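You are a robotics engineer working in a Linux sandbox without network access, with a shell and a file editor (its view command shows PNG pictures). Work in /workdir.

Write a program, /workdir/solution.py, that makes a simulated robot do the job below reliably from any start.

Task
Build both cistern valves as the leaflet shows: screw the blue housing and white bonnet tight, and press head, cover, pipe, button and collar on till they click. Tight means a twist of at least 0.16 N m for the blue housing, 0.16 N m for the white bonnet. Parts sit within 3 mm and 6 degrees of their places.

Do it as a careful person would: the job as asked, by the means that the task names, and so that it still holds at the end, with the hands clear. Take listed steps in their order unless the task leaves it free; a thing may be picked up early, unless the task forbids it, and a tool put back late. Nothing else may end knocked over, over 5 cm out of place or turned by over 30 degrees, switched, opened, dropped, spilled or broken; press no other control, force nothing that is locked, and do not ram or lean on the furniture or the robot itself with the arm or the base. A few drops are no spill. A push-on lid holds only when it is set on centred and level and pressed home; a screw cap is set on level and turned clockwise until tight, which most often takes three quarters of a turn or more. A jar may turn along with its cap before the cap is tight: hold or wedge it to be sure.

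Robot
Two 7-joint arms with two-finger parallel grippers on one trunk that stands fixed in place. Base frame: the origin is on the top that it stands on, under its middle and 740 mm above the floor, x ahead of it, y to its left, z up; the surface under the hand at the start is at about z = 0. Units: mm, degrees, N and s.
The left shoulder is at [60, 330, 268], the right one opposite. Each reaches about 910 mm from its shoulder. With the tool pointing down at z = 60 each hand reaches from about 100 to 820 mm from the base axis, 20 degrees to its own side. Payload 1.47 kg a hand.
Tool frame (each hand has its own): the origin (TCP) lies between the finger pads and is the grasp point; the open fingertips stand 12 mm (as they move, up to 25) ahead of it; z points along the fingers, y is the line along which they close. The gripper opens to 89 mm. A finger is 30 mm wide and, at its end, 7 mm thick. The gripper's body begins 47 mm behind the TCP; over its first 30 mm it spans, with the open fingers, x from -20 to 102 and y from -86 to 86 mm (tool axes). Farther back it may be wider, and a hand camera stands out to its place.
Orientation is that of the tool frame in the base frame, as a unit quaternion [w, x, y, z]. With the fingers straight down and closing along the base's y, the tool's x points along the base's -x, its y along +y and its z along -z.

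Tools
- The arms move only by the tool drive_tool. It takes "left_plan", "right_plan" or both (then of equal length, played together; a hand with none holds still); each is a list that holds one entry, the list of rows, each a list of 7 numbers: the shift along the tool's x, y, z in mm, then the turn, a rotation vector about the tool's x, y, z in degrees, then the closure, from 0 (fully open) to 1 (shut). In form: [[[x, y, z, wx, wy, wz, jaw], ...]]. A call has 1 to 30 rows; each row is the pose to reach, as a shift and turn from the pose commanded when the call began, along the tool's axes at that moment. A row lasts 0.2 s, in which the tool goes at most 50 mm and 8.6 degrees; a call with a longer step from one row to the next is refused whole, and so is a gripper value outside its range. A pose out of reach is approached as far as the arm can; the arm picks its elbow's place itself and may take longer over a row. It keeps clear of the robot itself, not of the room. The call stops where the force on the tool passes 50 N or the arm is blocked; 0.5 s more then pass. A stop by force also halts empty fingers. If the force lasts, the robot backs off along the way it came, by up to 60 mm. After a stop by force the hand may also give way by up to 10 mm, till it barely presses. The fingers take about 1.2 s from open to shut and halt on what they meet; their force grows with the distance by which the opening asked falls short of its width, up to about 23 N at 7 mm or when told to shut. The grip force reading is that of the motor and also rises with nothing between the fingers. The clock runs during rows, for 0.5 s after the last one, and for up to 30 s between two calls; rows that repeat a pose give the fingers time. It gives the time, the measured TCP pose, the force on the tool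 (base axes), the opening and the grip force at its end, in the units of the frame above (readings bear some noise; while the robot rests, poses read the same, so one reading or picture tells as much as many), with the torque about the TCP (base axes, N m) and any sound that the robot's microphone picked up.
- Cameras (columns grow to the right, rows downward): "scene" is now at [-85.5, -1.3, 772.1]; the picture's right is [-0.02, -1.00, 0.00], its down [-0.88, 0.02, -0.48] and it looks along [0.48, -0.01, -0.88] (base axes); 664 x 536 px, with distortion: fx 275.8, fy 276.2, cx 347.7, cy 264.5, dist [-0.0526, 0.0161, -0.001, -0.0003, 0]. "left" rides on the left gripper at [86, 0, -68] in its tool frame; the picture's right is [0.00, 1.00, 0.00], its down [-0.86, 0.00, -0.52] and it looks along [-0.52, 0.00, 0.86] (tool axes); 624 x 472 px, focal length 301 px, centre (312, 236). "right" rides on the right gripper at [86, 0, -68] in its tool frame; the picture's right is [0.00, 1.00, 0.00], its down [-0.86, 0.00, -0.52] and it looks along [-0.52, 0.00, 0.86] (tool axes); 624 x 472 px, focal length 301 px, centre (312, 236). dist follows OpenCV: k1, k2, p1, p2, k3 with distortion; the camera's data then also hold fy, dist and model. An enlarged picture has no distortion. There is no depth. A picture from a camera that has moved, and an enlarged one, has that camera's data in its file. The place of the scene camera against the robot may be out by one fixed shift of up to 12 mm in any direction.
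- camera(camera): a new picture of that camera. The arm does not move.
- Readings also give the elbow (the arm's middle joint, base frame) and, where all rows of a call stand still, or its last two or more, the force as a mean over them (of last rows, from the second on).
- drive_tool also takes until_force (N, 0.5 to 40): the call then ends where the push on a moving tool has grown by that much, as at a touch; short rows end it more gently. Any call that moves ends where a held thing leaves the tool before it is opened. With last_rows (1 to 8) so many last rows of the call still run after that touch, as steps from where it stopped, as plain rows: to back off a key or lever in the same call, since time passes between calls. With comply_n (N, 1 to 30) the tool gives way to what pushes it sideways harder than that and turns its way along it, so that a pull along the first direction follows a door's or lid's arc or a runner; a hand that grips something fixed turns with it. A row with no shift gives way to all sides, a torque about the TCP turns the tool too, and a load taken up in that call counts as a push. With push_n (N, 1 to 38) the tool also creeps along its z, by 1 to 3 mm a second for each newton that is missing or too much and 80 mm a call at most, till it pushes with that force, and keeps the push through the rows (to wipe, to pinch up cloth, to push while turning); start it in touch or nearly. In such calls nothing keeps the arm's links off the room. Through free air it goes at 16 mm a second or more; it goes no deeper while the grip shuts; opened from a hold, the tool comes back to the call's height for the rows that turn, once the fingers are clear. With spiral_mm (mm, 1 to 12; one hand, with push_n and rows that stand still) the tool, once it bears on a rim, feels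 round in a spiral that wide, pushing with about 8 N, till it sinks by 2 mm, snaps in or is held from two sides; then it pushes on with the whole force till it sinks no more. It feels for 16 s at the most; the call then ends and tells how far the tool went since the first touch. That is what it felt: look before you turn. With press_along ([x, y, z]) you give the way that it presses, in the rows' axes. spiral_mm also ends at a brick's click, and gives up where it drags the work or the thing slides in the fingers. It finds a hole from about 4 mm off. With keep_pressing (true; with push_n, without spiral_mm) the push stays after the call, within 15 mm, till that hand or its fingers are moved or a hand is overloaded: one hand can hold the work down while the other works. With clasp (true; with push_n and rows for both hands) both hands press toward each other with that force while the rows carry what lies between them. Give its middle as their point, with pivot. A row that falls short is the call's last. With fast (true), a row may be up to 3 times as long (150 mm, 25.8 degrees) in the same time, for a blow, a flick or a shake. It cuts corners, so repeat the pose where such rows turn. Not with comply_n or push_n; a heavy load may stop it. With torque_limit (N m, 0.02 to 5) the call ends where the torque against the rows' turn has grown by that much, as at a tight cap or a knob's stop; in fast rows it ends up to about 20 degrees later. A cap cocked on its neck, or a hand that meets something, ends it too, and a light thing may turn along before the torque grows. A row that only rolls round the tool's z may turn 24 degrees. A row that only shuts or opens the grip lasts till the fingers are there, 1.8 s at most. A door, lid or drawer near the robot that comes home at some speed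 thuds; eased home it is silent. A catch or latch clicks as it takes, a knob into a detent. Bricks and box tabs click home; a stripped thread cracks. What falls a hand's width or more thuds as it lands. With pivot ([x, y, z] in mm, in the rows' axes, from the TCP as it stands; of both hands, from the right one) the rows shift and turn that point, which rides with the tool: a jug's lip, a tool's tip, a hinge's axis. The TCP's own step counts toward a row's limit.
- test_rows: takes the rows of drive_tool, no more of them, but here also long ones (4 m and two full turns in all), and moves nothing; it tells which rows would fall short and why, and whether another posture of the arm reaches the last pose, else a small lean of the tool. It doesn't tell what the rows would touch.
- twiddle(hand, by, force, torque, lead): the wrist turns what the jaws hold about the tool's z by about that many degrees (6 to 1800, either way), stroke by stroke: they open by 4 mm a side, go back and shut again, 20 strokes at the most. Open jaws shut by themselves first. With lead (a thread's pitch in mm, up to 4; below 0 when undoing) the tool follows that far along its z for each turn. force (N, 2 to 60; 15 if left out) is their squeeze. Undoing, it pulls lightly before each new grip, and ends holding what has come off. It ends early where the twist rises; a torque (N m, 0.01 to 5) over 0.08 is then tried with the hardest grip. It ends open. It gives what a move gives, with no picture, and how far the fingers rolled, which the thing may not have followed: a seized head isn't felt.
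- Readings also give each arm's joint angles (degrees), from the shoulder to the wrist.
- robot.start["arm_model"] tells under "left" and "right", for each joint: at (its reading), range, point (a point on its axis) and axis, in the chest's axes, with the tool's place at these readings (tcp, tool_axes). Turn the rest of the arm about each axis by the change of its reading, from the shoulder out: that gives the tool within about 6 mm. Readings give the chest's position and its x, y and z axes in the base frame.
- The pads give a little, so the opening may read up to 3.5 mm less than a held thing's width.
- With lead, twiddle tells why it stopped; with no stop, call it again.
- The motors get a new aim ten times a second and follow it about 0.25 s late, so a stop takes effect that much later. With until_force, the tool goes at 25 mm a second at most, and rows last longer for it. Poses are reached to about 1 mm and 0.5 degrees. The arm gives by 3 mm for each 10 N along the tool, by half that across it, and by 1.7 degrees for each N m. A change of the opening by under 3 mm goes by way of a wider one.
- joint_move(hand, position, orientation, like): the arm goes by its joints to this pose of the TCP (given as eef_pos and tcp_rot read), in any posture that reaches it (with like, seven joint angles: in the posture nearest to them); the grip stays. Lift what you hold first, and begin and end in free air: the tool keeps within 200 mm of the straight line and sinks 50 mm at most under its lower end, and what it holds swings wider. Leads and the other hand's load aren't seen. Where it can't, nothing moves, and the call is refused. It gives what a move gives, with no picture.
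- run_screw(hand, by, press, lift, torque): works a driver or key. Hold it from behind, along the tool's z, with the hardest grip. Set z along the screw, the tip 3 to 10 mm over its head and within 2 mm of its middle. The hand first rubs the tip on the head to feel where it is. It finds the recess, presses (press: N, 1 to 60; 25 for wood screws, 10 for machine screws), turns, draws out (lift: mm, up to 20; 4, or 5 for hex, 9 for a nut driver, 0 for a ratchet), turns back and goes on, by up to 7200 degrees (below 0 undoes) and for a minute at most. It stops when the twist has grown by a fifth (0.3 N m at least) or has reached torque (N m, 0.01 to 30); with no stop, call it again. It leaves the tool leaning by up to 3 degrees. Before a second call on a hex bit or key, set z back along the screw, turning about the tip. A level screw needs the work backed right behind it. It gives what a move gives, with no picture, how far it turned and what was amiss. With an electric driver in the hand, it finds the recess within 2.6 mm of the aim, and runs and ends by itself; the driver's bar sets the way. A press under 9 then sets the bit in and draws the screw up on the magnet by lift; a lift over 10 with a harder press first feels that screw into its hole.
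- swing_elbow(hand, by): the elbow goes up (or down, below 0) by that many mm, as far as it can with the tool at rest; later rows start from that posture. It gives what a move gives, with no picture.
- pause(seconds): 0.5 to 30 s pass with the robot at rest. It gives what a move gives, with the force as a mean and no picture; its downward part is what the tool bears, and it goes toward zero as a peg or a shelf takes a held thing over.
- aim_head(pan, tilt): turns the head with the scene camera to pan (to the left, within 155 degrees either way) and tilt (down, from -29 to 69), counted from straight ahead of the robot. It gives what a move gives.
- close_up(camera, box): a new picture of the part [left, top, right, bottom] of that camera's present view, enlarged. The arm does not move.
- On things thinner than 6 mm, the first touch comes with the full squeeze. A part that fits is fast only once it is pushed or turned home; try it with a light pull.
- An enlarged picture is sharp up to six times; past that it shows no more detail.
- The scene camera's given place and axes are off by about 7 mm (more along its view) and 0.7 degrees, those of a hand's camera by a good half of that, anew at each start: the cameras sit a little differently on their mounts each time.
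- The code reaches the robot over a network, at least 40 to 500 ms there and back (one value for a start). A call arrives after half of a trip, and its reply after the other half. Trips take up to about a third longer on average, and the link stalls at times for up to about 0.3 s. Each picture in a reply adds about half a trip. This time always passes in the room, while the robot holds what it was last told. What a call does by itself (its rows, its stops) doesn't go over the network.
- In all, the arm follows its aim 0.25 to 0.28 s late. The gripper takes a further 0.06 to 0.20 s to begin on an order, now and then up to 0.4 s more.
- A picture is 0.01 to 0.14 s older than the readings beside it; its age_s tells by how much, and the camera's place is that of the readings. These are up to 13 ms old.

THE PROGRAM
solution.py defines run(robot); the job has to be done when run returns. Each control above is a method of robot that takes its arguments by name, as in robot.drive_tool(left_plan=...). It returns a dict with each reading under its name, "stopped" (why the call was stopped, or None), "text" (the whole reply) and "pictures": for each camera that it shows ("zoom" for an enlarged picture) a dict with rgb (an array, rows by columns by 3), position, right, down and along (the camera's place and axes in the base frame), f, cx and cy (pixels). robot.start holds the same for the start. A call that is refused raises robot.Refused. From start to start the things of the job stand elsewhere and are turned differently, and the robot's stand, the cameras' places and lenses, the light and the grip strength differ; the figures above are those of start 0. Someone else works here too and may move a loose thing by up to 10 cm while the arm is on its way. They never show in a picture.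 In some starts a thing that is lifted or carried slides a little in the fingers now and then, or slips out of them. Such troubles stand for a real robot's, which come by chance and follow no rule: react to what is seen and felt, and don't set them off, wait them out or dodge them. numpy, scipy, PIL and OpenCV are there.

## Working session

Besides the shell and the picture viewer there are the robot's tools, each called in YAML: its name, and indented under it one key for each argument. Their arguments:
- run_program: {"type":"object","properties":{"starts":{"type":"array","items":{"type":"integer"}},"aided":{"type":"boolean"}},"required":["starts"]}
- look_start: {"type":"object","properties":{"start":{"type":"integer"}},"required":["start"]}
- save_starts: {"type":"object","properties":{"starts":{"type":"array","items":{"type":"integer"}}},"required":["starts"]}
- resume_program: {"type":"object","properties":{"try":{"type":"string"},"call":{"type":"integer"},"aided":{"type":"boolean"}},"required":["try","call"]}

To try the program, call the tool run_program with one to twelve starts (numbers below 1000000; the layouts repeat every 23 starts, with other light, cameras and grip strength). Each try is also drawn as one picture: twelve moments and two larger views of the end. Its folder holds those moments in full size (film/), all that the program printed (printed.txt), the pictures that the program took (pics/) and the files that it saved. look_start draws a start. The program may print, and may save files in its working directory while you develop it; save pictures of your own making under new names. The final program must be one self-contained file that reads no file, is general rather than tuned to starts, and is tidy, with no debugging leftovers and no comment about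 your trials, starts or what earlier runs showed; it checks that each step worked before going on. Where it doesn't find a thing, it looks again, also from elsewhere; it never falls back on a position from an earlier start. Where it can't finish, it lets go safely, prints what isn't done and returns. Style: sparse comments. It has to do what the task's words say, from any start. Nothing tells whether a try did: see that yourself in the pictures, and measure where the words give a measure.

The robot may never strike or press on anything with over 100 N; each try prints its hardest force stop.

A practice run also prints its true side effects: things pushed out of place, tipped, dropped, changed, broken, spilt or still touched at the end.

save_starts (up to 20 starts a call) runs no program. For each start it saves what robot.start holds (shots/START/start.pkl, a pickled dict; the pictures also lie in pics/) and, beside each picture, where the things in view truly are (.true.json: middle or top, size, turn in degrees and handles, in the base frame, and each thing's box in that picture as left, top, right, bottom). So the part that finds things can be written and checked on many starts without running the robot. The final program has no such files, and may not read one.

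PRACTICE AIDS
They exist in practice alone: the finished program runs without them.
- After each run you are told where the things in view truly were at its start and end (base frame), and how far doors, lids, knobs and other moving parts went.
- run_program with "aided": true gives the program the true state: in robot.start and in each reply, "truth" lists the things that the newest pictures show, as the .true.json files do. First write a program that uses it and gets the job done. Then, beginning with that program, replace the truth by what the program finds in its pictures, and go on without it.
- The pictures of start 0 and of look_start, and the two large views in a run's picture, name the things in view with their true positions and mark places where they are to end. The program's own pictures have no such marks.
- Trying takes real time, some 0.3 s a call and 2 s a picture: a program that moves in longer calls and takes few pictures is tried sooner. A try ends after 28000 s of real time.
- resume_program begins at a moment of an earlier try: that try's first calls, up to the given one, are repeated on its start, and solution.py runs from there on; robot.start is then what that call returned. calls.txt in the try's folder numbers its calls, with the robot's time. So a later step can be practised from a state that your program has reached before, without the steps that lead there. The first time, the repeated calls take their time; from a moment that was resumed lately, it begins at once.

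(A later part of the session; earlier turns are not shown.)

```bash
cd /workdir; cat src/a_model.py src/c_arm.py
```

```text
"""Builds the fill valve and the flush valve on their fixture, in the leaflet's order."""
import copy
import heapq
import re
from collections import defaultdict
from contextlib import suppress
from dataclasses import dataclass, replace
from itertools import combinations, product

import cv2
import numpy as np
from numpy.lib.stride_tricks import sliding_window_view
from scipy.spatial import ConvexHull
from scipy.spatial.transform import Rotation

UP = np.array([0.0, 0.0, 1.0])
SIDE = {'left': 1, 'right': -1}
STROKE, WRIST = 89.0, 247.0


class Setback(Exception):
    """A step did not work out; the job looks again and retries."""


def unit(v):
    return v / (np.linalg.norm(v, axis=-1, keepdims=True) + 1e-12)


def heading(deg):
    return np.array([np.cos(np.radians(deg)), np.sin(np.radians(deg)), 0.0])


def angle(a, b):
    return float(np.degrees(np.arccos(np.clip(a @ b, -1, 1))))


def wrap(deg):
    return (deg + 180) % 360 - 180


def apart(a, b):
    """Distance in the plane of the table."""
    return np.linalg.norm((a - b)[..., :2], axis=-1)


def turn(vector):
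    return Rotation.from_rotvec(vector, degrees=True).as_matrix()


def attitude(yaw, tilt=0.0):
    """Tool axes. Yaw is the way the hand camera faces; a positive tilt raises the camera."""
    return turn(UP * yaw) @ np.diag([-1.0, 1.0, -1.0]) @ turn([0, tilt, 0])


def fingertip(width):
    """How far the fingertips stand ahead of the TCP."""
    return np.sqrt(55 ** 2 - (width / 2 - 9) ** 2) - 29.8


def hand_boxes(width):
    """The +y half of the hand as boxes (x0, x1, y0, y1, z0, z1) in the tool frame."""
    t, a = fingertip(width), width / 2
    return np.array([
        (-15, 15, a, a + 7, t - 40, t), (-9, 9, a, a + 14, t - 42, t - 9),
        (-15, 15, a, a + 21, t - 60, t - 40), (-12, 12, a, a + 34, t - 80, t - 52),
        (-9, 9, a, min(a + 52, 87), t - 100, t - 61), (-22, 31, 0, 54, -80, -46),
        (-37, 38, 0, 54, -160, -80), (-58, -30, 0, 16, -121, -79), (73, 111, 0, 14, -101, -64),
        (35, 90, 0, 6, -128, -86), (-48, 48, 0, 48, -330, -150)], float)


@dataclass(frozen=True, eq=False)
class Shape:
    """A turned piece: (radius, top) of each step from the foot up, and the bore seen from above."""
    name: str
    colour: str
    steps: tuple
    bore: float = 0.0

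    @property
    def height(self):
        return self.steps[-1][1]

    @property
    def radius(self):
        return max(r for r, _ in self.steps)

    @property
    def sections(self):
        return [(r, low, top) for (r, top), (_, low) in zip(self.steps, ((0, 0),) + self.steps)]

    @property
    def span(self):
        """From the middle to the farthest rim."""
        return float(np.hypot(self.radius, self.height / 2))

    @property
    def shiny(self):
        return self.colour in ('chrome', 'steel')

    @property
    def plain(self):
        return self.shiny or self.colour in ('white', 'grey')

    def rests(self):
        """The ways it can lie on a flat top, as (lean, height of its middle), upright first."""
        profile = np.array([(s * r, z - self.height / 2) for r, *ends in self.sections for z in ends for s in (-1, 1)])
        hull, rests = ConvexHull(profile), []
        for ends, (nr, nz, offset) in zip(hull.simplices, hull.equations):
            a, b = profile[ends] @ [nz, -nr]
            if nr > -1e-6 and min(a, b) < 2 and max(a, b) > -2:
                rests.append((float(np.degrees(np.arccos(-nz))), -offset))
        return sorted(rests)


@dataclass(frozen=True, eq=False)
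class Part(Shape):
    """Heights: entry is the top of what the part goes over, seat is where its foot ends up,
    and grips are the fingertips' heights over its foot, the best first."""
    post: str = ''
    entry: float = 0.0
    seat: float = 0.0
    joint: str = 'loose'
    width: float = 0.0
    grips: tuple = ()
    socket: float = 0.0
    reversible: bool = False


PARTS = (
    Part('seal', 'black', ((21.3, 8.7),), 6.0, 'flush', 95, 46, 'loose', 43, (1.5,), 6.0, True),
    Part('teal float', 'teal', ((26.9, 44.4),), 13.8, 'fill', 145, 60, 'loose', 54, (22, 33), 13.8, True),
    Part('strainer', 'brass', ((5.9, 33),), 0, 'fill', 145, 125, 'loose', 12, (22, 25), 0, True),
    Part('piston', 'white', ((21, 6), (12, 86.3)), 5.4, 'flush', 95, 55, 'loose', 24, (55, 68), 5.4),
    Part('diaphragm', 'red', ((12.6, 8.5),), 6.5, 'fill', 159, 145, 'loose', 25, (1.5,), 6.5, True),
    Part('yellow float', 'yellow', ((21.5, 29.3),), 12.7, 'flush', 142, 61, 'loose', 43, (14, 20), 12.7, True),
    Part('bonnet', 'white', ((21.1, 35.4), (12, 44.8)), 0, 'fill', 159, 133, 'screw', 42, (10, 22), 13.5),
    Part('housing', 'blue', ((28.5, 19.5), (27.8, 117.3)), 24.5, 'flush', 142, 30, 'screw', 56, (87, 97), 23.5),
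    Part('cover', 'green', ((18.9, 16.8),), 0, 'fill', 179, 169, 'click', 38, (3, 8), 12.5),
    Part('head', 'grey', ((24.1, 8.8), (28.4, 19.6), (16, 29.4)), 4.6, 'flush', 148, 140, 'click', 57, (10,), 4.6),
    Part('pipe', 'purple', ((13.5, 11.7), (9, 59.6)), 5.8, 'nipple', 46, 30, 'click', 18, (35, 45), 5.8),
    Part('rod', 'orange', ((3.9, 105.5),), 0, 'flush', 170, 96, 'loose', 8, (84,), 0, True),
    Part('spring', 'steel', ((7.7, 21.1),), 0, 'flush', 202, 170, 'loose', 16, (5, 10), 0, True),
    Part('button', 'chrome', ((14.7, 16.8),), 0, 'flush', 202, 193, 'click', 30, (2.5, 7), 4.5),
    Part('collar', 'chrome', ((21, 33.3), (25.9, 41.2)), 16.5, 'flush', 210, 160, 'click', 52, (24, 33), 16.5),
)
PART = {part.name: part for part in PARTS}
ROD, SPRING = PART['rod'], PART['spring']

# Each post with its offset along the plate.
POSTS = {
    'flush': (Shape('flush post', 'white', ((23, 16.3), (4.9, 64.5))), 60.0),
    'fill': (Shape('fill post', 'white', ((17.9, 28.5), (13, 114.4)), 6.45), -45.0),
    'nipple': (Shape('nipple', 'white', ((5.45, 14.7),)), -100.0),
}
PLATE, RACK, LEAFLET = (99.2, 249.0, 29.3), (36.0, 111.0, 22.0), (193.0, 420.0, 265.0)
PLATE_TOP, PLATE_UNDERSIDE, ROD_FOOT = 30.0, 22.0, 6.0
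ARM_BASE = Shape('arm base', 'white', ((64, 14), (47, 260)))
POLE = Shape('pole', 'black', ((52, 45), (36, 480)))


def ring(radius, z, count):
    a = np.arange(count) * 2 * np.pi / count
    return np.stack([radius * np.cos(a), radius * np.sin(a), np.full(count, float(z))], 1)


class Body:
    """A shape somewhere in the room."""

    def __init__(self, shape, foot, axis=UP):
        self.shape, self.foot, self.axis = shape, np.array(foot, float), unit(np.array(axis, float))
        side = unit(np.cross(self.axis, [0, 1, 0] if abs(self.axis[1]) < 0.9 else [1, 0, 0]))
        self.frame = np.stack([side, np.cross(self.axis, side), self.axis])

    @property
    def middle(self):
        return self.foot + self.axis * self.shape.height / 2

    @property
    def lean(self):
        return angle(self.axis, UP)

    @property
    def bottom(self):
        slope = np.sin(np.radians(self.lean))
        return self.foot[2] + min(z * self.axis[2] - r * slope for r, *ends in self.shape.sections for z in ends)

    @property
    def top(self):
        slope = np.sin(np.radians(self.lean))
        return self.foot[2] + max(z * self.axis[2] + r * slope for r, *ends in self.shape.sections for z in ends)

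    @classmethod
    def about(cls, shape, middle, axis):
        return cls(shape, middle - axis * shape.height / 2, axis)

    def moved(self, shift, spin=(0, 0, 0)):
        return Body.about(self.shape, self.middle + shift, turn(spin) @ self.axis)

    def flipped(self):
        return Body.about(self.shape, self.middle, -self.axis)

    def cylinders(self):
        return np.array([[*self.foot + low * self.axis, *self.axis, r, top - low] for r, low, top in self.shape.sections])

    def contains(self, points, margin):
        x, y, z = self.frame @ (points - self.foot).T
        return any(((z > low - 1) & (z < top) & (np.hypot(x, y) < r + margin)).any() for r, low, top in self.shape.sections)

    def skin(self, spacing=5.0, margin=0.0):
        """Points on the surface; the margin keeps them off its edges."""
        rings, sections = [], self.shape.sections
        radii = [self.shape.socket if isinstance(self.shape, Part) else 0] + [s[0] for s in sections] + [self.shape.bore]
        spread = lambda a, b: np.linspace(a + margin, b - margin, int((b - a) / spacing) + 2) if b - a > 2 * margin else [(a + b) / 2]
        for r, low, top in sections:
            rings += [(r, z) for z in spread(low, top)]
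        for z, a, b in zip([0] + [s[2] for s in sections], radii, radii[1:]):
            rings += [(r, z) for r in spread(min(a, b), max(a, b))]
        return self.foot + np.concatenate([ring(r, z, max(6, int(6.3 * r / spacing))) for r, z in rings]) @ self.frame

    def outline(self, eye):
        """Points and tangents of the edges that show from the eye."""
        shape, sections = self.shape, self.shape.sections
        o = self.frame @ (eye - self.foot)
        radii = [0] + [s[0] for s in sections] + [0]
        rims = [(r, low) for (r, low, _), under in zip(sections, radii) if r > under]
        rims += [(r, top) for (r, _, top), above in zip(sections, radii[2:]) if r > above]
        rims += [(r, z) for r, z in ((shape.bore, shape.height), (getattr(shape, 'socket', 0), 0)) if r]
        points = [ring(r, z, int(np.clip(2.5 * r, 16, 48))) for r, z in rims]
        tangents = [unit(np.cross(UP, p)) for p in points]
        for r, low, top in sections:
            if np.hypot(o[0], o[1]) > r:
                count = max(2, int((top - low) / 3))
                z = low + (top - low) * (np.arange(count) + 0.5) / count
                for side in (-1, 1):
                    a = np.degrees(np.arctan2(o[1], o[0]) + side * np.arccos(r / np.hypot(o[0], o[1])))
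                    points.append(r * heading(a) + z[:, None] * UP)
                    tangents.append(np.tile(UP, (count, 1)))
        return self.foot + np.concatenate(points) @ self.frame, np.concatenate(tangents) @ self.frame


class Block:
    """A box that stands on the table."""

    def __init__(self, size, centre, yaw):
        self.size, self.yaw = np.array(size), yaw
        self.middle = np.array([centre[0], centre[1], size[2] / 2])
        self.R = turn(UP * yaw)

    def at(self, x, y, z):
        return self.middle * [1, 1, 0] + np.stack(np.broadcast_arrays(x, y, z), -1) @ self.R.T

    def covers(self, point):
        return bool((abs((point - self.middle) @ self.R) < self.size / 2)[:2].all())

    def contains(self, points, margin):
        return (abs((points - self.middle) @ self.R) < self.size / 2 + margin).all(1).any()

    def escape(self, points, margin):
        """The shortest level shift that takes the points that far from the block's sides."""
        q = (points - self.middle) @ self.R
        out = (abs(q) - self.size / 2)[:, :2]
        nearest = out.max(1).argmin()
        side = out[nearest].argmax()
        return self.R[:, side] * np.sign(q[nearest, side]) * max(margin - out[nearest, side], 0)

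    def moved(self, shift, spin=(0, 0, 0)):
        return Block(self.size, self.middle + shift, self.yaw + spin[2])

    def grid(self, spacing):
        return np.meshgrid(*[np.linspace(-s / 2, s / 2, int(s / spacing) + 2) for s in self.size[:2]])

    def skin(self, spacing=5.0):
        x, y = self.grid(spacing)
        rim = (abs(x) == x.max()) | (abs(y) == y.max())
        walls = [self.at(x[rim], y[rim], z) for z in np.arange(2, self.size[2], spacing * 1.5)]
        return np.concatenate([self.at(x.ravel(), y.ravel(), self.size[2] + 0.7)] + walls)

    def outline(self, eye):
        a, b, top = self.size / [2, 2, 1]
        u, v = np.linspace(-0.92, 0.92, 16), np.linspace(-0.96, 0.96, 32)
        sides = [self.at(a * u, s * b, top) for s in (-1, 1)] + [self.at(s * a, b * v, top) for s in (-1, 1)]
        return np.concatenate(sides), np.repeat(self.R.T[:2], [32, 64], 0)


class Leaflet:
    """The card that leans back from its front edge."""

    def __init__(self, edge, yaw):
        self.R = turn(UP * yaw)
        self.edge = edge

    def skin(self, spacing=10.0):
        depth, width, height = LEAFLET
        u, y = (a.ravel() for a in np.meshgrid(np.linspace(0, 1, int(height / spacing)), np.linspace(-0.51, 0.51, int(width / spacing))))
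        faces = [np.stack([x, y * width, u * height], 1) for x in (0.88 * depth * u - 4, depth + 0 * u)]
        return self.edge + np.concatenate(faces) @ self.R.T


def pose_of(stance):
    return stance[0], attitude(*stance[1:])


def shifted(stance, shift):
    return (stance[0] + shift, *stance[1:])


class Arm:
    """One arm. A stance is (TCP, yaw, tilt); routes run in polar coordinates round the shoulder."""

    def __init__(self, link, name):
        self.link, self.name, self.side = link, name, SIDE[name]
        self.base = np.array(link.robot.start['arm_model'][name]['point'][0]) * [1, 1, 0]
        self.neighbour = self.base * [1, -1, 1]
        self.jaw = 1.0 if self.read('grip_force') > 5 else self.closure(self.width)
        picture, (p, R) = link.robot.start['pictures'].get(name) or link.call('camera', camera=name)['pictures'][name], self.pose()
        self.eye, self.lens = (picture['position'] - p) @ R, np.array([picture[k] for k in ('right', 'down', 'along')]) @ R
        self.focal, self.size = picture['f'], np.array(picture['rgb'].shape[1::-1])

    def read(self, key):
        return self.link.state[f'{self.name}_{key}']

    @property
    def width(self):
        return self.read('gripper_width')

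    @staticmethod
    def closure(width):
        return float(np.clip(1 - width / STROKE, 0, 1))

    def pose(self):
        w, x, y, z = self.read('tcp_rot')
        return np.array(self.read('eef_pos'), float), Rotation.from_quat([x, y, z, w]).as_matrix()

    def bearing(self, p):
        return float(np.degrees(np.arctan2(p[1] - self.base[1], p[0] - self.base[0])))

    def radius(self, p):
        return float(np.linalg.norm(p[:2] - self.base[:2]))

    def yaw_at(self, p, roll):
        """The yaw at which the last joint is about `roll` degrees into its range."""
        return self.bearing(p) + self.side * roll

    def polar(self, bearing, radius, z, roll, tilt):
        """A stance given as for the left arm and mirrored for the right one."""
        p = self.base + radius * heading(self.side * bearing) + z * UP
        return p, self.yaw_at(p, roll), tilt

    def stance(self):
        p, R = self.pose()
        yaw = np.degrees(np.arctan2(-R[0, 1], R[1, 1]))
        near = self.yaw_at(p, 180 + self.read('joint angles')[6])
        return p, near + (yaw - near + 180) % 360 - 180, np.degrees(np.arctan2(R[2, 0], -R[2, 2]))

    def swing(self, a, b, step=42.0, twist=7.5):
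        ends = np.array([[self.radius(p), self.bearing(p), p[2], yaw, tilt] for p, yaw, tilt in (a, b)])
        d = ends[1] - ends[0]
        length = np.linalg.norm([d[0], np.radians(d[1]) * ends[:, 0].max(), d[2]])
        n = int(np.ceil(max(length / step, np.hypot(d[3], d[4]) / twist) - 0.02))
        way = [ends[0] + d * i / n for i in range(1, n + 1)]
        return [(self.base + r * heading(az) + z * UP, yaw, tilt) for r, az, z, yaw, tilt in way]

    def steps(self, stances, **pace):
        return [stance for a, b in zip(stances, stances[1:]) for stance in self.swing(a, b, **pace)]

    def route(self, stances, **pace):
        return [pose_of(stance) for stance in self.steps([self.stance(), *stances], **pace)]

    def over(self, goal, height):
        """Stances that lead up to a safe height, across, and down to the goal."""
        here = self.stance()
        lifted = [(np.array([p[0], p[1], max(p[2], height)]), yaw, tilt) for p, yaw, tilt in (here, goal)]
        return lifted + [goal]

    def way_out(self, stance):
        """The shortest level shift that takes the hand from between the robot's own parts."""
        p, R = pose_of(stance)
        shifts = np.array([d * heading(a) for d in range(0, 301, 10) for a in (0, -30, 30, -60, 60, -90, 90)])
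        keep_off = (self.base, 225), (self.neighbour, 265), (np.zeros(3), 190)
        free = [apart(point + shifts, centre) >= radius for point in (p, p - WRIST * R[:, 2]) for centre, radius in keep_off]
        return shifts[np.all(free, 0).argmax()]

    def rows(self, poses):
        p0, R0 = self.pose()
        rows, last = [], np.zeros(3)
        for p, R in poses:
            w = Rotation.from_matrix(R0.T @ R).as_rotvec(degrees=True)
            last = min((w, w - 360 * unit(w)), key=lambda v: np.linalg.norm(v - last))
            rows.append([*(R0.T @ (p - p0)).tolist(), *last.tolist(), self.jaw])
        return rows

    def reaches(self, stances, step=60.0):
        stances = stances[::-1 - len(stances) // 24][::-1]
        while len(poses := self.route(stances, step=step, twist=step / 2.5)) > 30:
            step *= 1.2
        if not poses:
            return True
        try:
            reply = self.link.call('test_rows', **{self.name + '_plan': [self.rows(poses)]})
        except Setback:
            return False
        return 'every row is in reach' in reply['text']

    def drive(self, rows, **options):
        return self.link.call('drive_tool', **{self.name + '_plan': [rows]}, **options)

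    def follow(self, poses, **options):
        """Returns whether all poses were played."""
        while poses:
            rows = self.rows(poses[:30])
            n = next((i for i, row in enumerate(rows) if np.linalg.norm(row[3:6]) > 165), len(rows))
            if self.drive(rows[:n], **options)['stopped']:
                return False
            poses = poses[n:]
        return True

    def travel(self, stances, width=None):
        if width is not None:
            self.jaw = self.closure(width)
        played = self.follow(self.route(stances) or [self.pose()])
        if not played or np.linalg.norm(self.pose()[0] - stances[-1][0]) > 12:
            raise Setback(self.link.state['stopped'] or f'the {self.name} arm fell short')

    def go(self, p, R=None, step=30.0, **options):
        p0, R0 = self.pose()
        w = Rotation.from_matrix(R0.T @ (R0 if R is None else R)).as_rotvec(degrees=True)
        n = int(np.ceil(max(np.linalg.norm(p - p0) / step, np.linalg.norm(w) / 7, 1)))
        return self.follow([(p0 + (p - p0) * i / n, R0 @ turn(w * i / n)) for i in range(1, n + 1)], **options)

    def settle(self, p, R=None):
        """Goes to a pose and trims away the sideways error."""
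        self.go(p, R)
        for _ in range(4):
            if apart(self.pose()[0], p) > 0.7:
                self.go(p + 0.2 * (self.pose()[0] - p), R)

    def straighten(self):
        """Brings the elbow back over the line from the shoulder to the hand."""
        q = self.read('joint angles')
        like = [-self.side * self.bearing(self.pose()[0]), -20, 0, q[3], 0, 80, q[6]]
        with suppress(Setback):
            self.link.call('joint_move', hand=self.name, position=self.read('eef_pos'), orientation=self.read('tcp_rot'), like=like)

    def can_sink(self, stance):
        """Whether the arm can go on down to the stance, if need be with its elbow swung out."""
        if self.reaches([stance], step=10.0):
            return True
        here = self.pose()[0]
        self.go(here + 40 * UP)
        self.link.call('swing_elbow', hand=self.name, by=-60)
        self.go(here)
        return self.reaches([stance], step=10.0)

    def pixels(self, points, pose):
        q = ((points - pose[0]) @ pose[1] - self.eye) @ self.lens.T
        return self.size / 2 + self.focal * q[..., :2] / np.maximum(q[..., 2:], 10)

    def sees(self, point, stance, things):
        """Whether the point is well within the hand camera's picture, clear of the open fingers and of the things."""
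        p, R = pose_of(stance)
        across, down = self.pixels(point, (p, R)) / self.size
        framed = abs(across - 0.5) < (0.36 if down < 0.55 else 0.14) and 0.14 < down < 0.85
        return framed and not behind_cylinders(point[None], p + R @ self.eye, cylinders_of(things))[0]

    def frame(self, points):
        """The box of the hand camera's picture that holds the points."""
        pixels = self.pixels(points, self.pose())
        low, high = pixels.min(0), pixels.max(0)
        size = self.size * np.clip(((high - low + 16) / self.size).max(), 0.25, 1)
        corner = np.clip((low + high - size) / 2, 0, self.size - size)
        return [int(v) for v in (*corner, *(corner + size))]

    def still(self, rows=1, **options):
        return self.drive([[0, 0, 0, 0, 0, 0, self.jaw]] * rows, **options)

    def grip(self, width):
        self.jaw = self.closure(width)
        return self.still()


class Link:
    """The robot with its latest readings and what its microphone has heard."""

    def __init__(self, robot):
        self.robot, self.state, self.heard = robot, robot.start, set()

    def call(self, control, **arguments):
        try:
            reply = getattr(self.robot, control)(**arguments)
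        except self.robot.Refused as refusal:
            raise Setback(f'{control} was refused: {refusal}')
        if 'left_eef_pos' in reply:
            self.state = reply
        for sounds in re.findall(r'heard: (.*)', reply['text']):
            self.heard.update(re.findall(r'\w+', sounds))
        return reply
```

```bash
cd /workdir; cat src/d_plan.py
```

```text
@dataclass(frozen=True, eq=False)
class Hold:
    """A part between the fingers: its foot in the tool frame, and the tilt at which it is upright."""
    arm: Arm
    part: Part
    foot: np.ndarray
    lean: float

    @property
    def axis(self):
        return attitude(0, self.lean).T @ UP

    @property
    def square(self):
        """Whether the part's axis is the tool's."""
        return abs(self.lean) < 3 and abs((self.foot + self.axis * self.part.grips[0])[0]) < 2.5

    def body(self, pose=None):
        p, R = pose or self.arm.pose()
        return Body(self.part, p + R @ self.foot, R @ self.axis)

    def stance(self, foot, yaw, tip=0.0):
        """The stance that has the part's foot there and its top tipped by `tip` toward the yaw."""
        tilt = wrap(self.lean + tip)
        return foot - attitude(yaw, tilt) @ self.foot, yaw, tilt

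    def seen_at(self, body):
        p, R = self.arm.pose()
        middle, axis = R.T @ (body.middle - p) * [1, 0, 1], unit(R.T @ body.axis * [1, 0, 1])
        return replace(self, foot=middle - axis * self.part.height / 2, lean=np.degrees(np.arctan2(axis[0], -axis[2])))


@dataclass(frozen=True)
class Move:
    """A stance for picking or placing, how cramped it is, the opening that fits there, and the way out from over it."""
    hold: Hold
    stance: tuple
    cramp: float
    opening: float
    climb: list = None

    def pose(self, hold):
        """The tool's pose that puts the part in the same place after it has slid in the fingers."""
        _, yaw, tilt = self.stance
        return pose_of(hold.stance(self.hold.body(pose_of(self.stance)).foot, yaw, tilt - self.hold.lean))


def hand_gaps(cloud, pose, widths, enough=13.0):
    """For each opening, the least distance from the hand to a cloud of points; below zero inside it."""
    x, y, z = pose[1].T @ (cloud - pose[0]).T
    y = abs(y)
    near = (z < 26 + enough) & (y < 87 + enough) & (abs(x - 26) < 85 + enough)
    q = np.stack([x[near], y[near], z[near]])
    for width in widths:
        gap = enough
        for box in hand_boxes(width):
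            out = np.maximum(box[0::2, None] - q, q - box[1::2, None])
            out = out[:, out.max(0) < gap]
            gap = (np.linalg.norm(np.maximum(out, 0), axis=0) + np.minimum(out.max(0), 0)).min(initial=gap)
        yield float(gap)


def body_gap(cloud, body):
    q = (cloud - body.foot) @ body.frame.T
    out = np.maximum(np.hypot(q[:, 0], q[:, 1]) - body.shape.radius, abs(q[:, 2] - body.shape.height / 2) - body.shape.height / 2)
    return float(out.min())


def hand_drop(tilt, width):
    """How far the lowest corner of the hand hangs under the TCP."""
    boxes, R = hand_boxes(width), attitude(0, tilt)
    return -float(((boxes[:, :2] * R[2, 0]).min(1) + (boxes[:, 4:] * R[2, 2]).min(1)).min())


def cheapest(options, assess, accept):
    """Best-first search: `assess` adds to an option's cost or rules it out, `accept` has the last word."""
    heap = [(cost, i, False, option) for i, (cost, option) in enumerate(options)]
    heapq.heapify(heap)
    while heap:
        cost, i, assessed, option = heapq.heappop(heap)
        if assessed and (result := accept(option)):
            return result
        if not assessed and (result := assess(option)):
            heapq.heappush(heap, (cost + result[0], i, True, result[1]))
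    return None


def strain(arm, stance):
    """A cost for stances near the limits of the arm; infinite beyond them."""
    p, R = pose_of(stance)
    wrist = p - WRIST * R[:, 2]
    radius, reach, elbow_room = arm.radius(wrist), np.linalg.norm(wrist - arm.base - 268 * UP), apart(wrist, arm.neighbour)
    if radius < 165 or reach > 740 or wrist[2] < 110 or abs(arm.bearing(p)) > 150 or elbow_room < 250:
        return np.inf
    roll = arm.side * (stance[1] - arm.bearing(p))
    crowding = max(0, 150 - arm.radius(p + R @ [100, 0, -80])) / 30 + max(0, 300 - min(elbow_room, apart(p, arm.neighbour))) / 25
    return max(0, 250 - radius) / 25 + max(0, reach - 560) / 50 + abs(roll - 110) / 200 + crowding


class Planner:
    """Finds grips, stances and ways for one part.

    `make_way` readies the arms before a way is tested. Ways begin with the `departure`, if there is one."""

    def __init__(self, scene, arms, part, make_way, departure=None):
        self.scene, self.arms, self.part = scene, arms, part
        self.make_way, self.departure = make_way, departure
        self.skins = [(thing, thing.skin()) for thing in scene.things(part)]
        self.cloud = np.concatenate([skin for _, skin in self.skins])
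        self.ceiling, self.refusals = scene.ceiling(), []

    def is_clear(self, stance, hold, margin=8.0):
        pose = pose_of(stance)
        if hold and body_gap(self.cloud, hold.body(pose)) < margin:
            return False
        return min(hand_gaps(self.cloud, pose, (18, 70), margin)) >= margin

    def clears(self, arm, stances, hold):
        return all(self.is_clear(stance, hold) for stance in arm.steps(stances, step=15, twist=10))

    def climbs(self, arm, stance, hold):
        """Ways from a stance up over everything and out into the open, the likelier one first."""
        p, R = pose_of(stance)
        below = max(hand_drop(stance[2], 18), -hold.body((0 * p, R)).bottom if hold else 0)
        top, out = max(self.ceiling + 25 + below - p[2], 0), arm.way_out(stance)
        if not out.any():
            return [[stance, shifted(stance, top * UP)]]
        rises = sorted({min(rise, top) for rise in (0, 25, 60, 110, top)})
        ways = [[shifted(stance, shift) for shift in (0, rise * UP, rise * UP + out, top * UP + out)] for rise in rises]
        ways = [way for way in ways[:-1] if self.clears(arm, way[1:], hold)][:1] + ways[-1:]
        return ways if arm.radius(p - WRIST * R[:, 2]) < 205 else ways[::-1]

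    def way(self, arm, climb, hold=None):
        """Stances from the present one, over everything, and down the climb."""
        start = self.departure or [arm.stance()]
        for extra in (0, 50, 110):
            ends = [shifted(stance, extra * UP) for stance in (start[-1], climb[-1])]
            if self.clears(arm, ends, hold):
                break
        return start + ends + climb[::-1]

    def lowered(self, way, hold):
        """The way let down as far as the things along it allow, so that a part that slips has little height to fall."""
        stances, heights = hold.arm.steps([hold.arm.stance(), *way], step=25), []
        for stance in stances:
            z = stance[0][2]
            room, drop = min(hold.body(pose_of(stance)).bottom, z - hand_drop(stance[2], hold.part.width)) - 18, 0
            while drop + 12 < room and self.is_clear(shifted(stance, -(drop + 12) * UP), hold, 18.0):
                drop += 12
            heights.append(z - drop)
        heights[-1] = stances[-1][0][2]
        heights = np.minimum(np.maximum.accumulate(heights), np.maximum.accumulate(heights[::-1])[::-1])
        low = []
        for i, (p, yaw, tilt) in enumerate(stances):
            stance = np.array([p[0], p[1], min(heights[max(i - 1, 0):i + 2].max(), p[2])]), yaw, tilt
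            if not low or np.linalg.norm(stance[0] - low[-1][0]) + abs(yaw - low[-1][1]) + abs(tilt - low[-1][2]) > 12:
                low.append(stance)
        return low + stances[-1:]

    def routed(self, move, lift, held):
        """The move with a climb down which the arm can come to `lift` over it, or None."""
        arm, (p, yaw, tilt) = move.hold.arm, move.stance
        refused = [stance for refuser, stance in self.refusals if refuser is arm]
        if len(refused) > 30 or any(apart(s[0], p) < 25 and abs(s[1] - yaw) < 16 and abs(s[2] - tilt) < 6 for s in refused):
            return None
        self.make_way(arm)
        for climb in self.climbs(arm, shifted(move.stance, lift * UP), move.hold):
            if arm.reaches(self.way(arm, climb, move.hold if held else None) + [move.stance]):
                return replace(move, climb=climb)
        self.refusals.append((arm, move.stance))
        return None

    def room(self, stance, cloud, mating=None, slack=0.0):
        """The cost of a stance's closeness to other things, and the opening to use there."""
        pose, width = pose_of(stance), self.part.width
        if stance[0][2] - hand_drop(stance[2], width) < 0.7 - slack:
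            return None
        gaps = []
        for gap in hand_gaps(cloud, pose, (width, width + 8, width + 16)):
            if gap < 1.2 - slack / 2:
                break
            gaps.append(min(gaps + [gap]))
        if len(gaps) < 2 or mating is not None and min(hand_gaps(mating, pose, (width, width + 8), 2.0)) < 0.6 - slack:
            return None
        return min((0.25 * max(0, 12 - gap) + max(0, 4 - gap) + (extra < 16), width + extra) for extra, gap in zip((8, 16), gaps[1:]))

    def upright_holds(self, arm):
        part = self.part
        top = next(top for _, _, top in part.sections if top > part.grips[0] + 1)
        for lean in (0, -12, 12, -22, 22, -31, 31):
            for rank, grip in enumerate(part.grips):
                for x in (0, -5, 5, -9, 9, -12, 12):
                    height = grip + 15 * abs(np.sin(np.radians(lean))) + x * np.sin(np.radians(lean))
                    foot = np.array([x, 0, fingertip(part.width)]) - height * attitude(0, lean).T @ UP
                    if top - height > 3.5:
                        yield abs(lean) / 12 + 0.8 * rank + abs(x) / 8 + max(0, abs(x) - 9) / 2 + 0.6 * max(0, 7 - top + height), Hold(arm, part, foot, lean)

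    def fallen_holds(self, arm, tips):
        part = self.part
        low, top = next((low, top) for _, low, top in part.sections if top > part.grips[0] + 1)
        for lean in {round(wrap(tilt - tip)) for tilt in (-33, -20, 0, 20, 40, 50, 57, 64) for tip in tips}:
            for share in (0.15, 0.5, 0.7, 0.85):
                for x in (0, -6, 6, -11, 11):
                    for depth in (1, 3, 7, 12):
                        height = low + share * (top - low)
                        foot = np.array([x, 0, fingertip(part.width) - depth]) - height * attitude(0, lean).T @ UP
                        cost = abs(share - 0.55) * 2 + abs(x) / 8 + (12 - depth) / 4
                        yield cost, Hold(arm, part, foot, lean)

    def yaws(self, arm, spot):
        """Yaws within the wrist's range, in steps that include those square with the plate."""
        offset = arm.side * (self.scene.plate.yaw - arm.bearing(spot)) % 10
        return [arm.yaw_at(spot, roll + offset) for roll in range(10, 341, 10)]

    def headings(self, arm, body):
        """The (yaw, tip) pairs at which the fingers close across the body's axis."""
        if not 4 < body.lean < 176:
            return [(yaw, 180.0 * round(body.lean / 180)) for yaw in self.yaws(arm, body.foot)]
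        way = np.degrees(np.arctan2(body.axis[1], body.axis[0]))
        rolls = [(arm.side * (way + half - arm.bearing(body.foot))) % 360 for half in (0, 180)]
        return [(arm.yaw_at(body.foot, roll), s * body.lean) for roll, s in zip(rolls, (1, -1)) if 8 < roll < 352]

    def poses_for(self, hold, goal, slack=0.0):
        """The (tip, height of the foot) at which this hold can put the part down for that goal."""
        if goal == 'post':
            return [(0.0, self.part.seat)] if -36 < hold.lean < 92 else []
        poses = []
        for lean, height in self.part.rests():
            if (lean < 1) if goal == 'stand' else (78 < lean < 100):
                for tip in {lean, -lean}:
                    z = height - np.cos(np.radians(lean)) * self.part.height / 2
                    p, _, tilt = hold.stance(z * UP, 0, tip)
                    if -37 - slack < tilt < 66 + slack and p[2] - hand_drop(tilt, self.part.width) > 1 - slack:
                        poses.append((tip, z))
        return poses

    def free_spots(self, arm):
        """Bare places in the middle of the table that suit this arm and the one nearest the post."""
        post = self.scene.post(self.part.post).foot
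        other = min(self.arms, key=lambda a: abs(a.radius(post) - 380))
        spots = [np.array([x, y, 0.0]) for x in range(160, 521, 30) for y in range(-420, 421, 30)]
        rated = []
        for spot in spots:
            gap = apart(self.cloud[::3], spot).min() - self.part.radius
            if gap > 30:
                rated.append((max(0, 90 - gap) / 15 + sum(max(0, abs(a.radius(spot) - 400) - 90) / 40 for a in (arm, other)), len(rated), spot))
        return [(cost, spot) for cost, _, spot in sorted(rated)[:12]]

    def stances(self, hold, goal, spot, slack=0.0):
        """The (strain, stance) pairs that put the held part down at that spot."""
        arm, options = hold.arm, []
        for tip, z in self.poses_for(hold, goal, slack):
            for yaw in self.yaws(arm, spot):
                stance = hold.stance(spot * [1, 1, 0] + z * UP - heading(yaw) * np.sin(np.radians(tip)) * self.part.height / 2, yaw, tip)
                options.append((strain(arm, stance), stance))
        return [option for option in options if option[0] < np.inf]

    def placing(self, hold, goal, held=True):
        """The best move to the goal. A part that is already held may pass closer than was planned."""
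        part, slack, mating, cloud = self.part, 2.5 * held, None, self.cloud
        if goal == 'post':
            spots, lift = [(0, self.scene.post(part.post).foot)], part.entry - part.seat + 20
            own = np.array([isinstance(thing, Body) and apart(thing.foot, spots[0][1]) < 5 for thing, _ in self.skins])
            mating, cloud = (np.concatenate([skin for (_, skin), pick in zip(self.skins, side) if pick]) for side in (own, ~own))
        else:
            spots, lift = self.free_spots(hold.arm), 12 + part.span

        def assess(stance):
            room = self.room(stance, cloud, mating, slack)
            return room and (room[0], Move(hold, stance, *room))

        options = [(cost + more, stance) for cost, spot in spots for more, stance in self.stances(hold, goal, spot, slack)]
        return cheapest(options, assess, lambda move: self.routed(move, lift, held))

    def onward(self, hold, goal):
        """What it will cost to go on to the goal with this hold."""
        if goal != 'post':
            return 0 if self.poses_for(hold, goal) else np.inf
        least = min((cost for cost, _ in self.stances(hold, goal, self.scene.post(self.part.post).foot)), default=np.inf)
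        return least + 3 * (self.part.joint == 'screw' and not hold.square)

    def picking(self, body, goal, square=False, misses=()):
        """The best grasp, other than the misses, from which the body can go on to the goal; if square, along its axis."""
        own, cloud, options, dead_ends = body.skin(3.0), self.cloud[apart(self.cloud, body.middle) < 340], [], set()
        for arm in self.arms:
            headings = self.headings(arm, body)
            holds = self.upright_holds(arm) if body.lean < 35 else self.fallen_holds(arm, {tip for _, tip in headings})
            for cost, hold in holds:
                if (hold.square or not square) and (onward := self.onward(hold, goal)) < np.inf:
                    for yaw, tip in headings[::1 if body.lean < 35 or len(headings) < 3 else 3]:
                        stance = hold.stance(body.foot, yaw, tip)
                        if -37 < stance[2] < 66 and (effort := strain(arm, stance)) < np.inf:
                            options.append((cost + effort + onward, (hold, stance)))

        def assess(option):
            hold, stance = option
            room = hold not in dead_ends and self.room(stance, cloud)
            if room and min(hand_gaps(own, pose_of(stance), [self.part.width + 4], 2.0)) > 0.5:
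                return room[0], Move(hold, stance, *room)

        def accept(move):
            p, _, tilt = move.stance
            lift = max(own[:, 2].max() + 15 + hand_drop(tilt, 18) - p[2], 35)
            if move.hold in dead_ends or not (move := self.routed(move, lift, held=False)):
                return None
            if self.placing(move.hold, goal, held=False):
                return move
            dead_ends.add(move.hold)

        self.refusals = list(misses)
        return cheapest(options, assess, accept)

    def dragging(self, body):
        """The stroke of the shut fingers on the part's top that takes it farthest into the open: (move, stroke)."""
        skin, cloud = body.skin(2.0), self.cloud[apart(self.cloud, body.middle) < 340]
        touch = skin[skin[:, 2] > body.top - 1.5].mean(0) * [1, 1, 0] + (body.top + fingertip(0)) * UP
        walls, along = cloud[cloud[:, 2] > body.bottom + 3], unit(body.axis * [1, 1, 0])
        before, options = body_gap(walls, body), []
        for way in np.degrees(np.arctan2(along[1], along[0])) + np.arange(0, 360, 30):
            for offset in (-10, -4, 2, 8):
                stroke = 2 * (14 - offset) * heading(way)
                # A part that rolls goes half as far as the fingers.
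                shift = (stroke + along * (stroke @ along)) / 2 if 45 < body.lean < 135 else stroke
                halfway, after = (body_gap(walls, body.moved(share * shift)) for share in (0.5, 1))
                if halfway > before - 1 and after > before + 4:
                    for arm in self.arms:
                        for half in (0, 180):
                            p = touch + offset * heading(way)
                            stance = p, arm.yaw_at(p, arm.side * (way + half - arm.bearing(p)) % 360), 0.0
                            if 8 < arm.side * (stance[1] - arm.bearing(p)) < 345 and (effort := strain(arm, stance)) < np.inf:
                                options.append((effort - min(after, 30) / 3, (arm, stance, stroke)))

        def assess(option):
            arm, stance, stroke = option
            gap = min(next(hand_gaps(cloud, pose_of(shifted(stance, share * stroke)), [0])) for share in (0, 0.5, 1))
            if gap > 1.2:
                return max(0, 4 - gap), (Move(Hold(arm, self.part, np.zeros(3), 0.0), stance, 0, 0), stroke)

        def accept(option):
            return (move := self.routed(option[0], 20, held=False)) and (move, option[1])

        self.refusals = []
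        return cheapest(options, assess, accept)
```

```bash
cd /workdir; cat mk.sh src/z_rec.py src/x_drop.py; grep -n "" runs/032_start82/log.txt | tail -110 | head -70 | cut -c1-220
```

```text
#!/bin/sh
cd /workdir/src
if [ "$1" = final ]; then cat a_model.py b_vision.py c_arm.py d_plan.py e_job.py > ../solution.py
else cat a_model.py b_vision.py c_arm.py d_plan.py e_job.py z_rec.py z_dbg.py $2 > ../solution.py; fi
cd .. && python3 -c "import solution" && wc -l solution.py


import pickle as _pickle, time as _time
class Recorder:
    def __init__(s, robot):
        s._r = robot; s.start = robot.start; s.Refused = robot.Refused; s.tag = ''; s.truth = {}; s.t0 = _time.time()
        s._f = open('rec.pkl', 'wb'); s._put('start', {}, robot.start); s.n = 0
    def _put(s, name, k, r):
        for t in r.get('truth') or []: s.truth[t['name']] = dict(t, when=r.get('time_s'))
        r = dict(r)
        if r.get('pictures'):
            r['pictures'] = {c: dict(p, rgb=cv2.imencode('.png', p['rgb'])[1].tobytes()) for c, p in r['pictures'].items()}
        _pickle.dump((name, k, r, s.tag), s._f); s._f.flush()
    def __getattr__(s, name):
        def f(**k):
            s.n += 1
            try: r = getattr(s._r, name)(**k)
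            except s.Refused as e:
                s._put(name, k, {'refused': str(e)}); print('   [refused]', name, e); raise
            s._put(name, k, r); return r
        return f


_carry, _travel, _search = Job.carry, Arm.travel, Job.search
_D = dict(rng=None, armed=False, done=set(), lost=0, rate=0.3)
def _carry2(job, goal, climb):
    if _D['rng'] is None: _D['rng'] = np.random.default_rng(int(abs(job.scene.plate.middle[1]) * 1000) + int(abs(job.link.robot.start['left_eef_pos'][0]) * 10))
    part = job.hold.part
    _D['armed'] = part not in _D['done'] and _D['rng'].random() < _D['rate']; _D['done'].add(part)
    return _carry(job, goal, climb)
def _travel2(arm, stances, width=None):
    job = _S['job']
    if not (_D['armed'] and job.hold and job.hold.arm is arm): return _travel(arm, stances, width)
    _D['armed'] = False; poses = arm.route(stances); k = int(_D['rng'].integers(0, len(poses))); hold = job.hold
    first = max(k - 8, 0)
    if first: arm.follow(poses[:first])
    rows = arm.rows(poses[first:k + 2]); jaw = arm.closure(min(hold.part.width + 12, 89))
    for row in rows[max(k - first - 1, 0):]: row[6] = jaw
    arm.drive(rows + [rows[-1]] * 2); arm.jaw = jaw
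    _log('DROPPED', hold.part.name, f'{k}/{len(poses)} at', _fmt(hold.body(poses[k])))
    raise Setback('dropped')
def _search2(job, part):
    try: _search(job, part)
    except Setback:
        _D['lost'] += 1
        if _D['lost'] > 1: raise SystemExit('lost for good')
        raise
Job.carry, Arm.travel, Job.search = _carry2, _travel2, _search2
_S['cap'] = 4000
478: 793 1240.2    # test_rows left hand would fall short: row 2 (row 2: the arm would meet the robot's body; short by 35.0 mm and 0.0 degrees; another posture of the arm reaches the last pose)
479: 794 1240.2    # test_rows left hand would fall short: row 2 (row 2: the arm would meet the robot's body; short by 35.0 mm and 0.0 degrees; another posture of the arm reaches the last pose)
480: 795 1240.2    # test_rows left hand would fall short: row 2 (row 2: the arm would meet the robot's body; short by 35.0 mm and 0.0 degrees; another posture of the arm reaches the last pose)
481: 796 1240.2    # test_rows left hand would fall short: row 2 (row 2: the arm would meet the robot's body; short by 35.0 mm and 0.0 degrees; another posture of the arm reaches the last pose)
482: 797 1240.2    # test_rows left hand would fall short: row 2 (row 2: the arm would meet the robot's body; short by 35.0 mm and 0.0 degrees; another posture of the arm reaches the last pose)
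483: 798 1240.2    # test_rows left hand would fall short: row 2 (row 2: the arm would meet the robot's body; short by 35.0 mm and 0.0 degrees; another posture of the arm reaches the last pose)
484: 799 1240.2    # test_rows left hand would fall short: row 2 (row 2: the arm would meet the robot's body; short by 35.0 mm and 0.0 degrees; another posture of the arm reaches the last pose)
485: 800 1240.2    # test_rows left hand would fall short: row 2 (row 2: the arm would meet the robot's body; short by 35.0 mm and 0.0 degrees; another posture of the arm reaches the last pose)
486: 801 1240.2    # test_rows left hand would fall short: row 2 (row 2: the arm would meet the robot's body; short by 35.0 mm and 0.0 degrees; another posture of the arm reaches the last pose)
487: 802 1240.2    # test_rows left hand would fall short: row 2 (row 2: the arm would meet the robot's body; short by 35.0 mm and 0.0 degrees; another posture of the arm reaches the last pose)
488: 803 1240.2    # test_rows left hand would fall short: row 2 (row 2: the arm would meet the robot's body; short by 35.0 mm and 0.0 degrees; another posture of the arm reaches the last pose)
489: 804 1240.2    # test_rows left hand would fall short: row 2 (row 2: the arm would meet the robot's body; short by 35.0 mm and 0.0 degrees; another posture of the arm reaches the last pose)
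490: 805 1240.2    # test_rows left hand would fall short: row 2 (row 2: the arm would meet the robot's body; short by 35.0 mm and 0.0 degrees; another posture of the arm reaches the last pose)
491: 806 1240.2    # test_rows left hand would fall short: row 2 (row 2: the arm would meet the robot's body; short by 35.0 mm and 0.0 degrees; another posture of the arm reaches the last pose)
492: 807 1240.2    # test_rows left hand would fall short: row 2 (row 2: the arm would meet the robot's body; short by 35.0 mm and 0.0 degrees; another posture of the arm reaches the last pose)
493: 808 1240.2    # test_rows left hand would fall short: row 2 (row 2: the arm would meet the robot's body; short by 35.0 mm and 0.0 degrees; another posture of the arm reaches the last pose)
494: 809 1240.2    # test_rows left hand would fall short: row 2 (row 2: the arm would meet the robot's body; short by 35.0 mm and 0.0 degrees; another posture of the arm reaches the last pose)
495: 810 1240.2    # test_rows left hand would fall short: row 2 (row 2: the arm would meet the robot's body; short by 35.0 mm and 0.0 degrees; another posture of the arm reaches the last pose)
496: 811 1240.2    # test_rows left hand would fall short: row 2 (row 2: the arm would meet the robot's body; short by 35.0 mm and 0.0 degrees; another posture of the arm reaches the last pose)
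497: 812 1240.2    # test_rows left hand would fall short: row 2 (row 2: the arm would meet the robot's body; short by 35.0 mm and 0.0 degrees; another posture of the arm reaches the last pose)
498: 813 1240.2    # test_rows left hand would fall short: row 2 (row 2: the arm would meet the robot's body; short by 35.0 mm and 0.0 degrees; another posture of the arm reaches the last pose)
499: 814 1240.2    # test_rows left hand would fall short: row 2 (row 2: the arm would meet the robot's body; short by 35.0 mm and 0.0 degrees; another posture of the arm reaches the last pose)
500: 815 1240.2    # test_rows left hand would fall short: row 2 (row 2: the arm would meet the robot's body; short by 35.0 mm and 0.0 degrees; another posture of the arm reaches the last pose)
501: 816 1240.2    # test_rows left hand would fall short: row 2 (row 2: the arm would meet the robot's body; short by 35.0 mm and 0.0 degrees; another posture of the arm reaches the last pose)
502: 817 1240.2    # test_rows left hand would fall short: row 2 (row 2: the arm would meet the robot's body; short by 35.0 mm and 0.0 degrees; another posture of the arm reaches the last pose)
503: 818 1240.2    # test_rows left hand would fall short: row 2 (row 2: the arm would meet the robot's body; short by 35.0 mm and 0.0 degrees; another posture of the arm reaches the last pose)
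504: 818 1240.2   = placing <hold left [8.3, 0.0, 21.8] -109.9> lie -> None refusals 31 (25s)
505: 818 1240.2  ! set_down the spring cannot be put down from this grip
506: 818 1240.2 ! step the spring cannot be put down from this grip
507: 818 1240.2 PRINT Setback: the spring cannot be put down from this grip
508: 818 1240.2 > recover
509: 820 1254.6  # drive_tool left hand out of reach, approached as far as the arm can: row 1 (row 1: the arm would meet the robot's body; short by 22.0 mm and 0.0 degrees)
510: 820 1254.6  PRINT the left arm fell short
511: 821 1255.5  # drive_tool left hand out of reach, approached as far as the arm can: row 1 (row 1: the arm would meet the robot's body; short by 41.0 mm and 0.0 degrees)
512: 821 1255.5  PRINT the left arm fell short
513: 822 1257.3  # drive_tool stopped in row 3 (left hand): the force on the tool changed by as much as was asked; the commanded pose now lies on the row's line, as far along as the tool got
514: 824 1259.3  # drive_tool left hand out of reach, approached as far as the arm can: row 1 (row 1: the arm would meet the robot's body; short by 24.0 mm and 0.0 degrees)
515: 825 1260.2  = straighten -> None  
516: 825 1260.2 > step spring
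517: 825 1260.2  > search spring
518: 825 1260.2   > survey [6]
519: 826 1261.2    # drive_tool left hand out of reach, approached as far as the arm can: row 1 (row 1: the arm would meet the robot's body; short by 41.0 mm and 0.0 degrees)
520: 826 1261.2   ! survey the left arm fell short
521: 826 1261.2  ! search the left arm fell short
522: 826 1261.2 ! step the left arm fell short
523: 826 1261.2 PRINT Setback: the left arm fell short
524: 826 1261.2 > recover
525: 827 1262.0  # drive_tool left hand out of reach, approached as far as the arm can: row 1 (row 1: the arm would meet the robot's body; short by 41.0 mm and 0.0 degrees)
526: 828 1262.9  = straighten -> None  
527: 828 1262.9 > step spring
528: 828 1262.9  > search spring
529: 828 1262.9   > survey [6]
530: 829 1263.9    # drive_tool left hand out of reach, approached as far as the arm can: row 1 (row 1: the arm would meet the robot's body; short by 42.0 mm and 0.0 degrees)
531: 829 1263.9   ! survey the left arm fell short
532: 829 1263.9  ! search the left arm fell short
533: 829 1263.9  Traceback (most recent call last):
534:  File "solution.py", line 2043, in _search2
535:    try: _search(job, part)
536:         ~~~~~~~^^^^^^^^^^^
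537:  File "solution.py", line 1977, in g
538:    try: r = f(self, *a, **k)
539:             ~^^^^^^^^^^^^^^^
540:  File "solution.py", line 1566, in search
541:    views = self.survey(stances)
542:  File "solution.py", line 1977, in g
543:    try: r = f(self, *a, **k)
544:             ~^^^^^^^^^^^^^^^
545:  File "solution.py", line 1502, in survey
546:    self.make_way(arm)
547:    ~~~~~~~~~~~~~^^^^^
```

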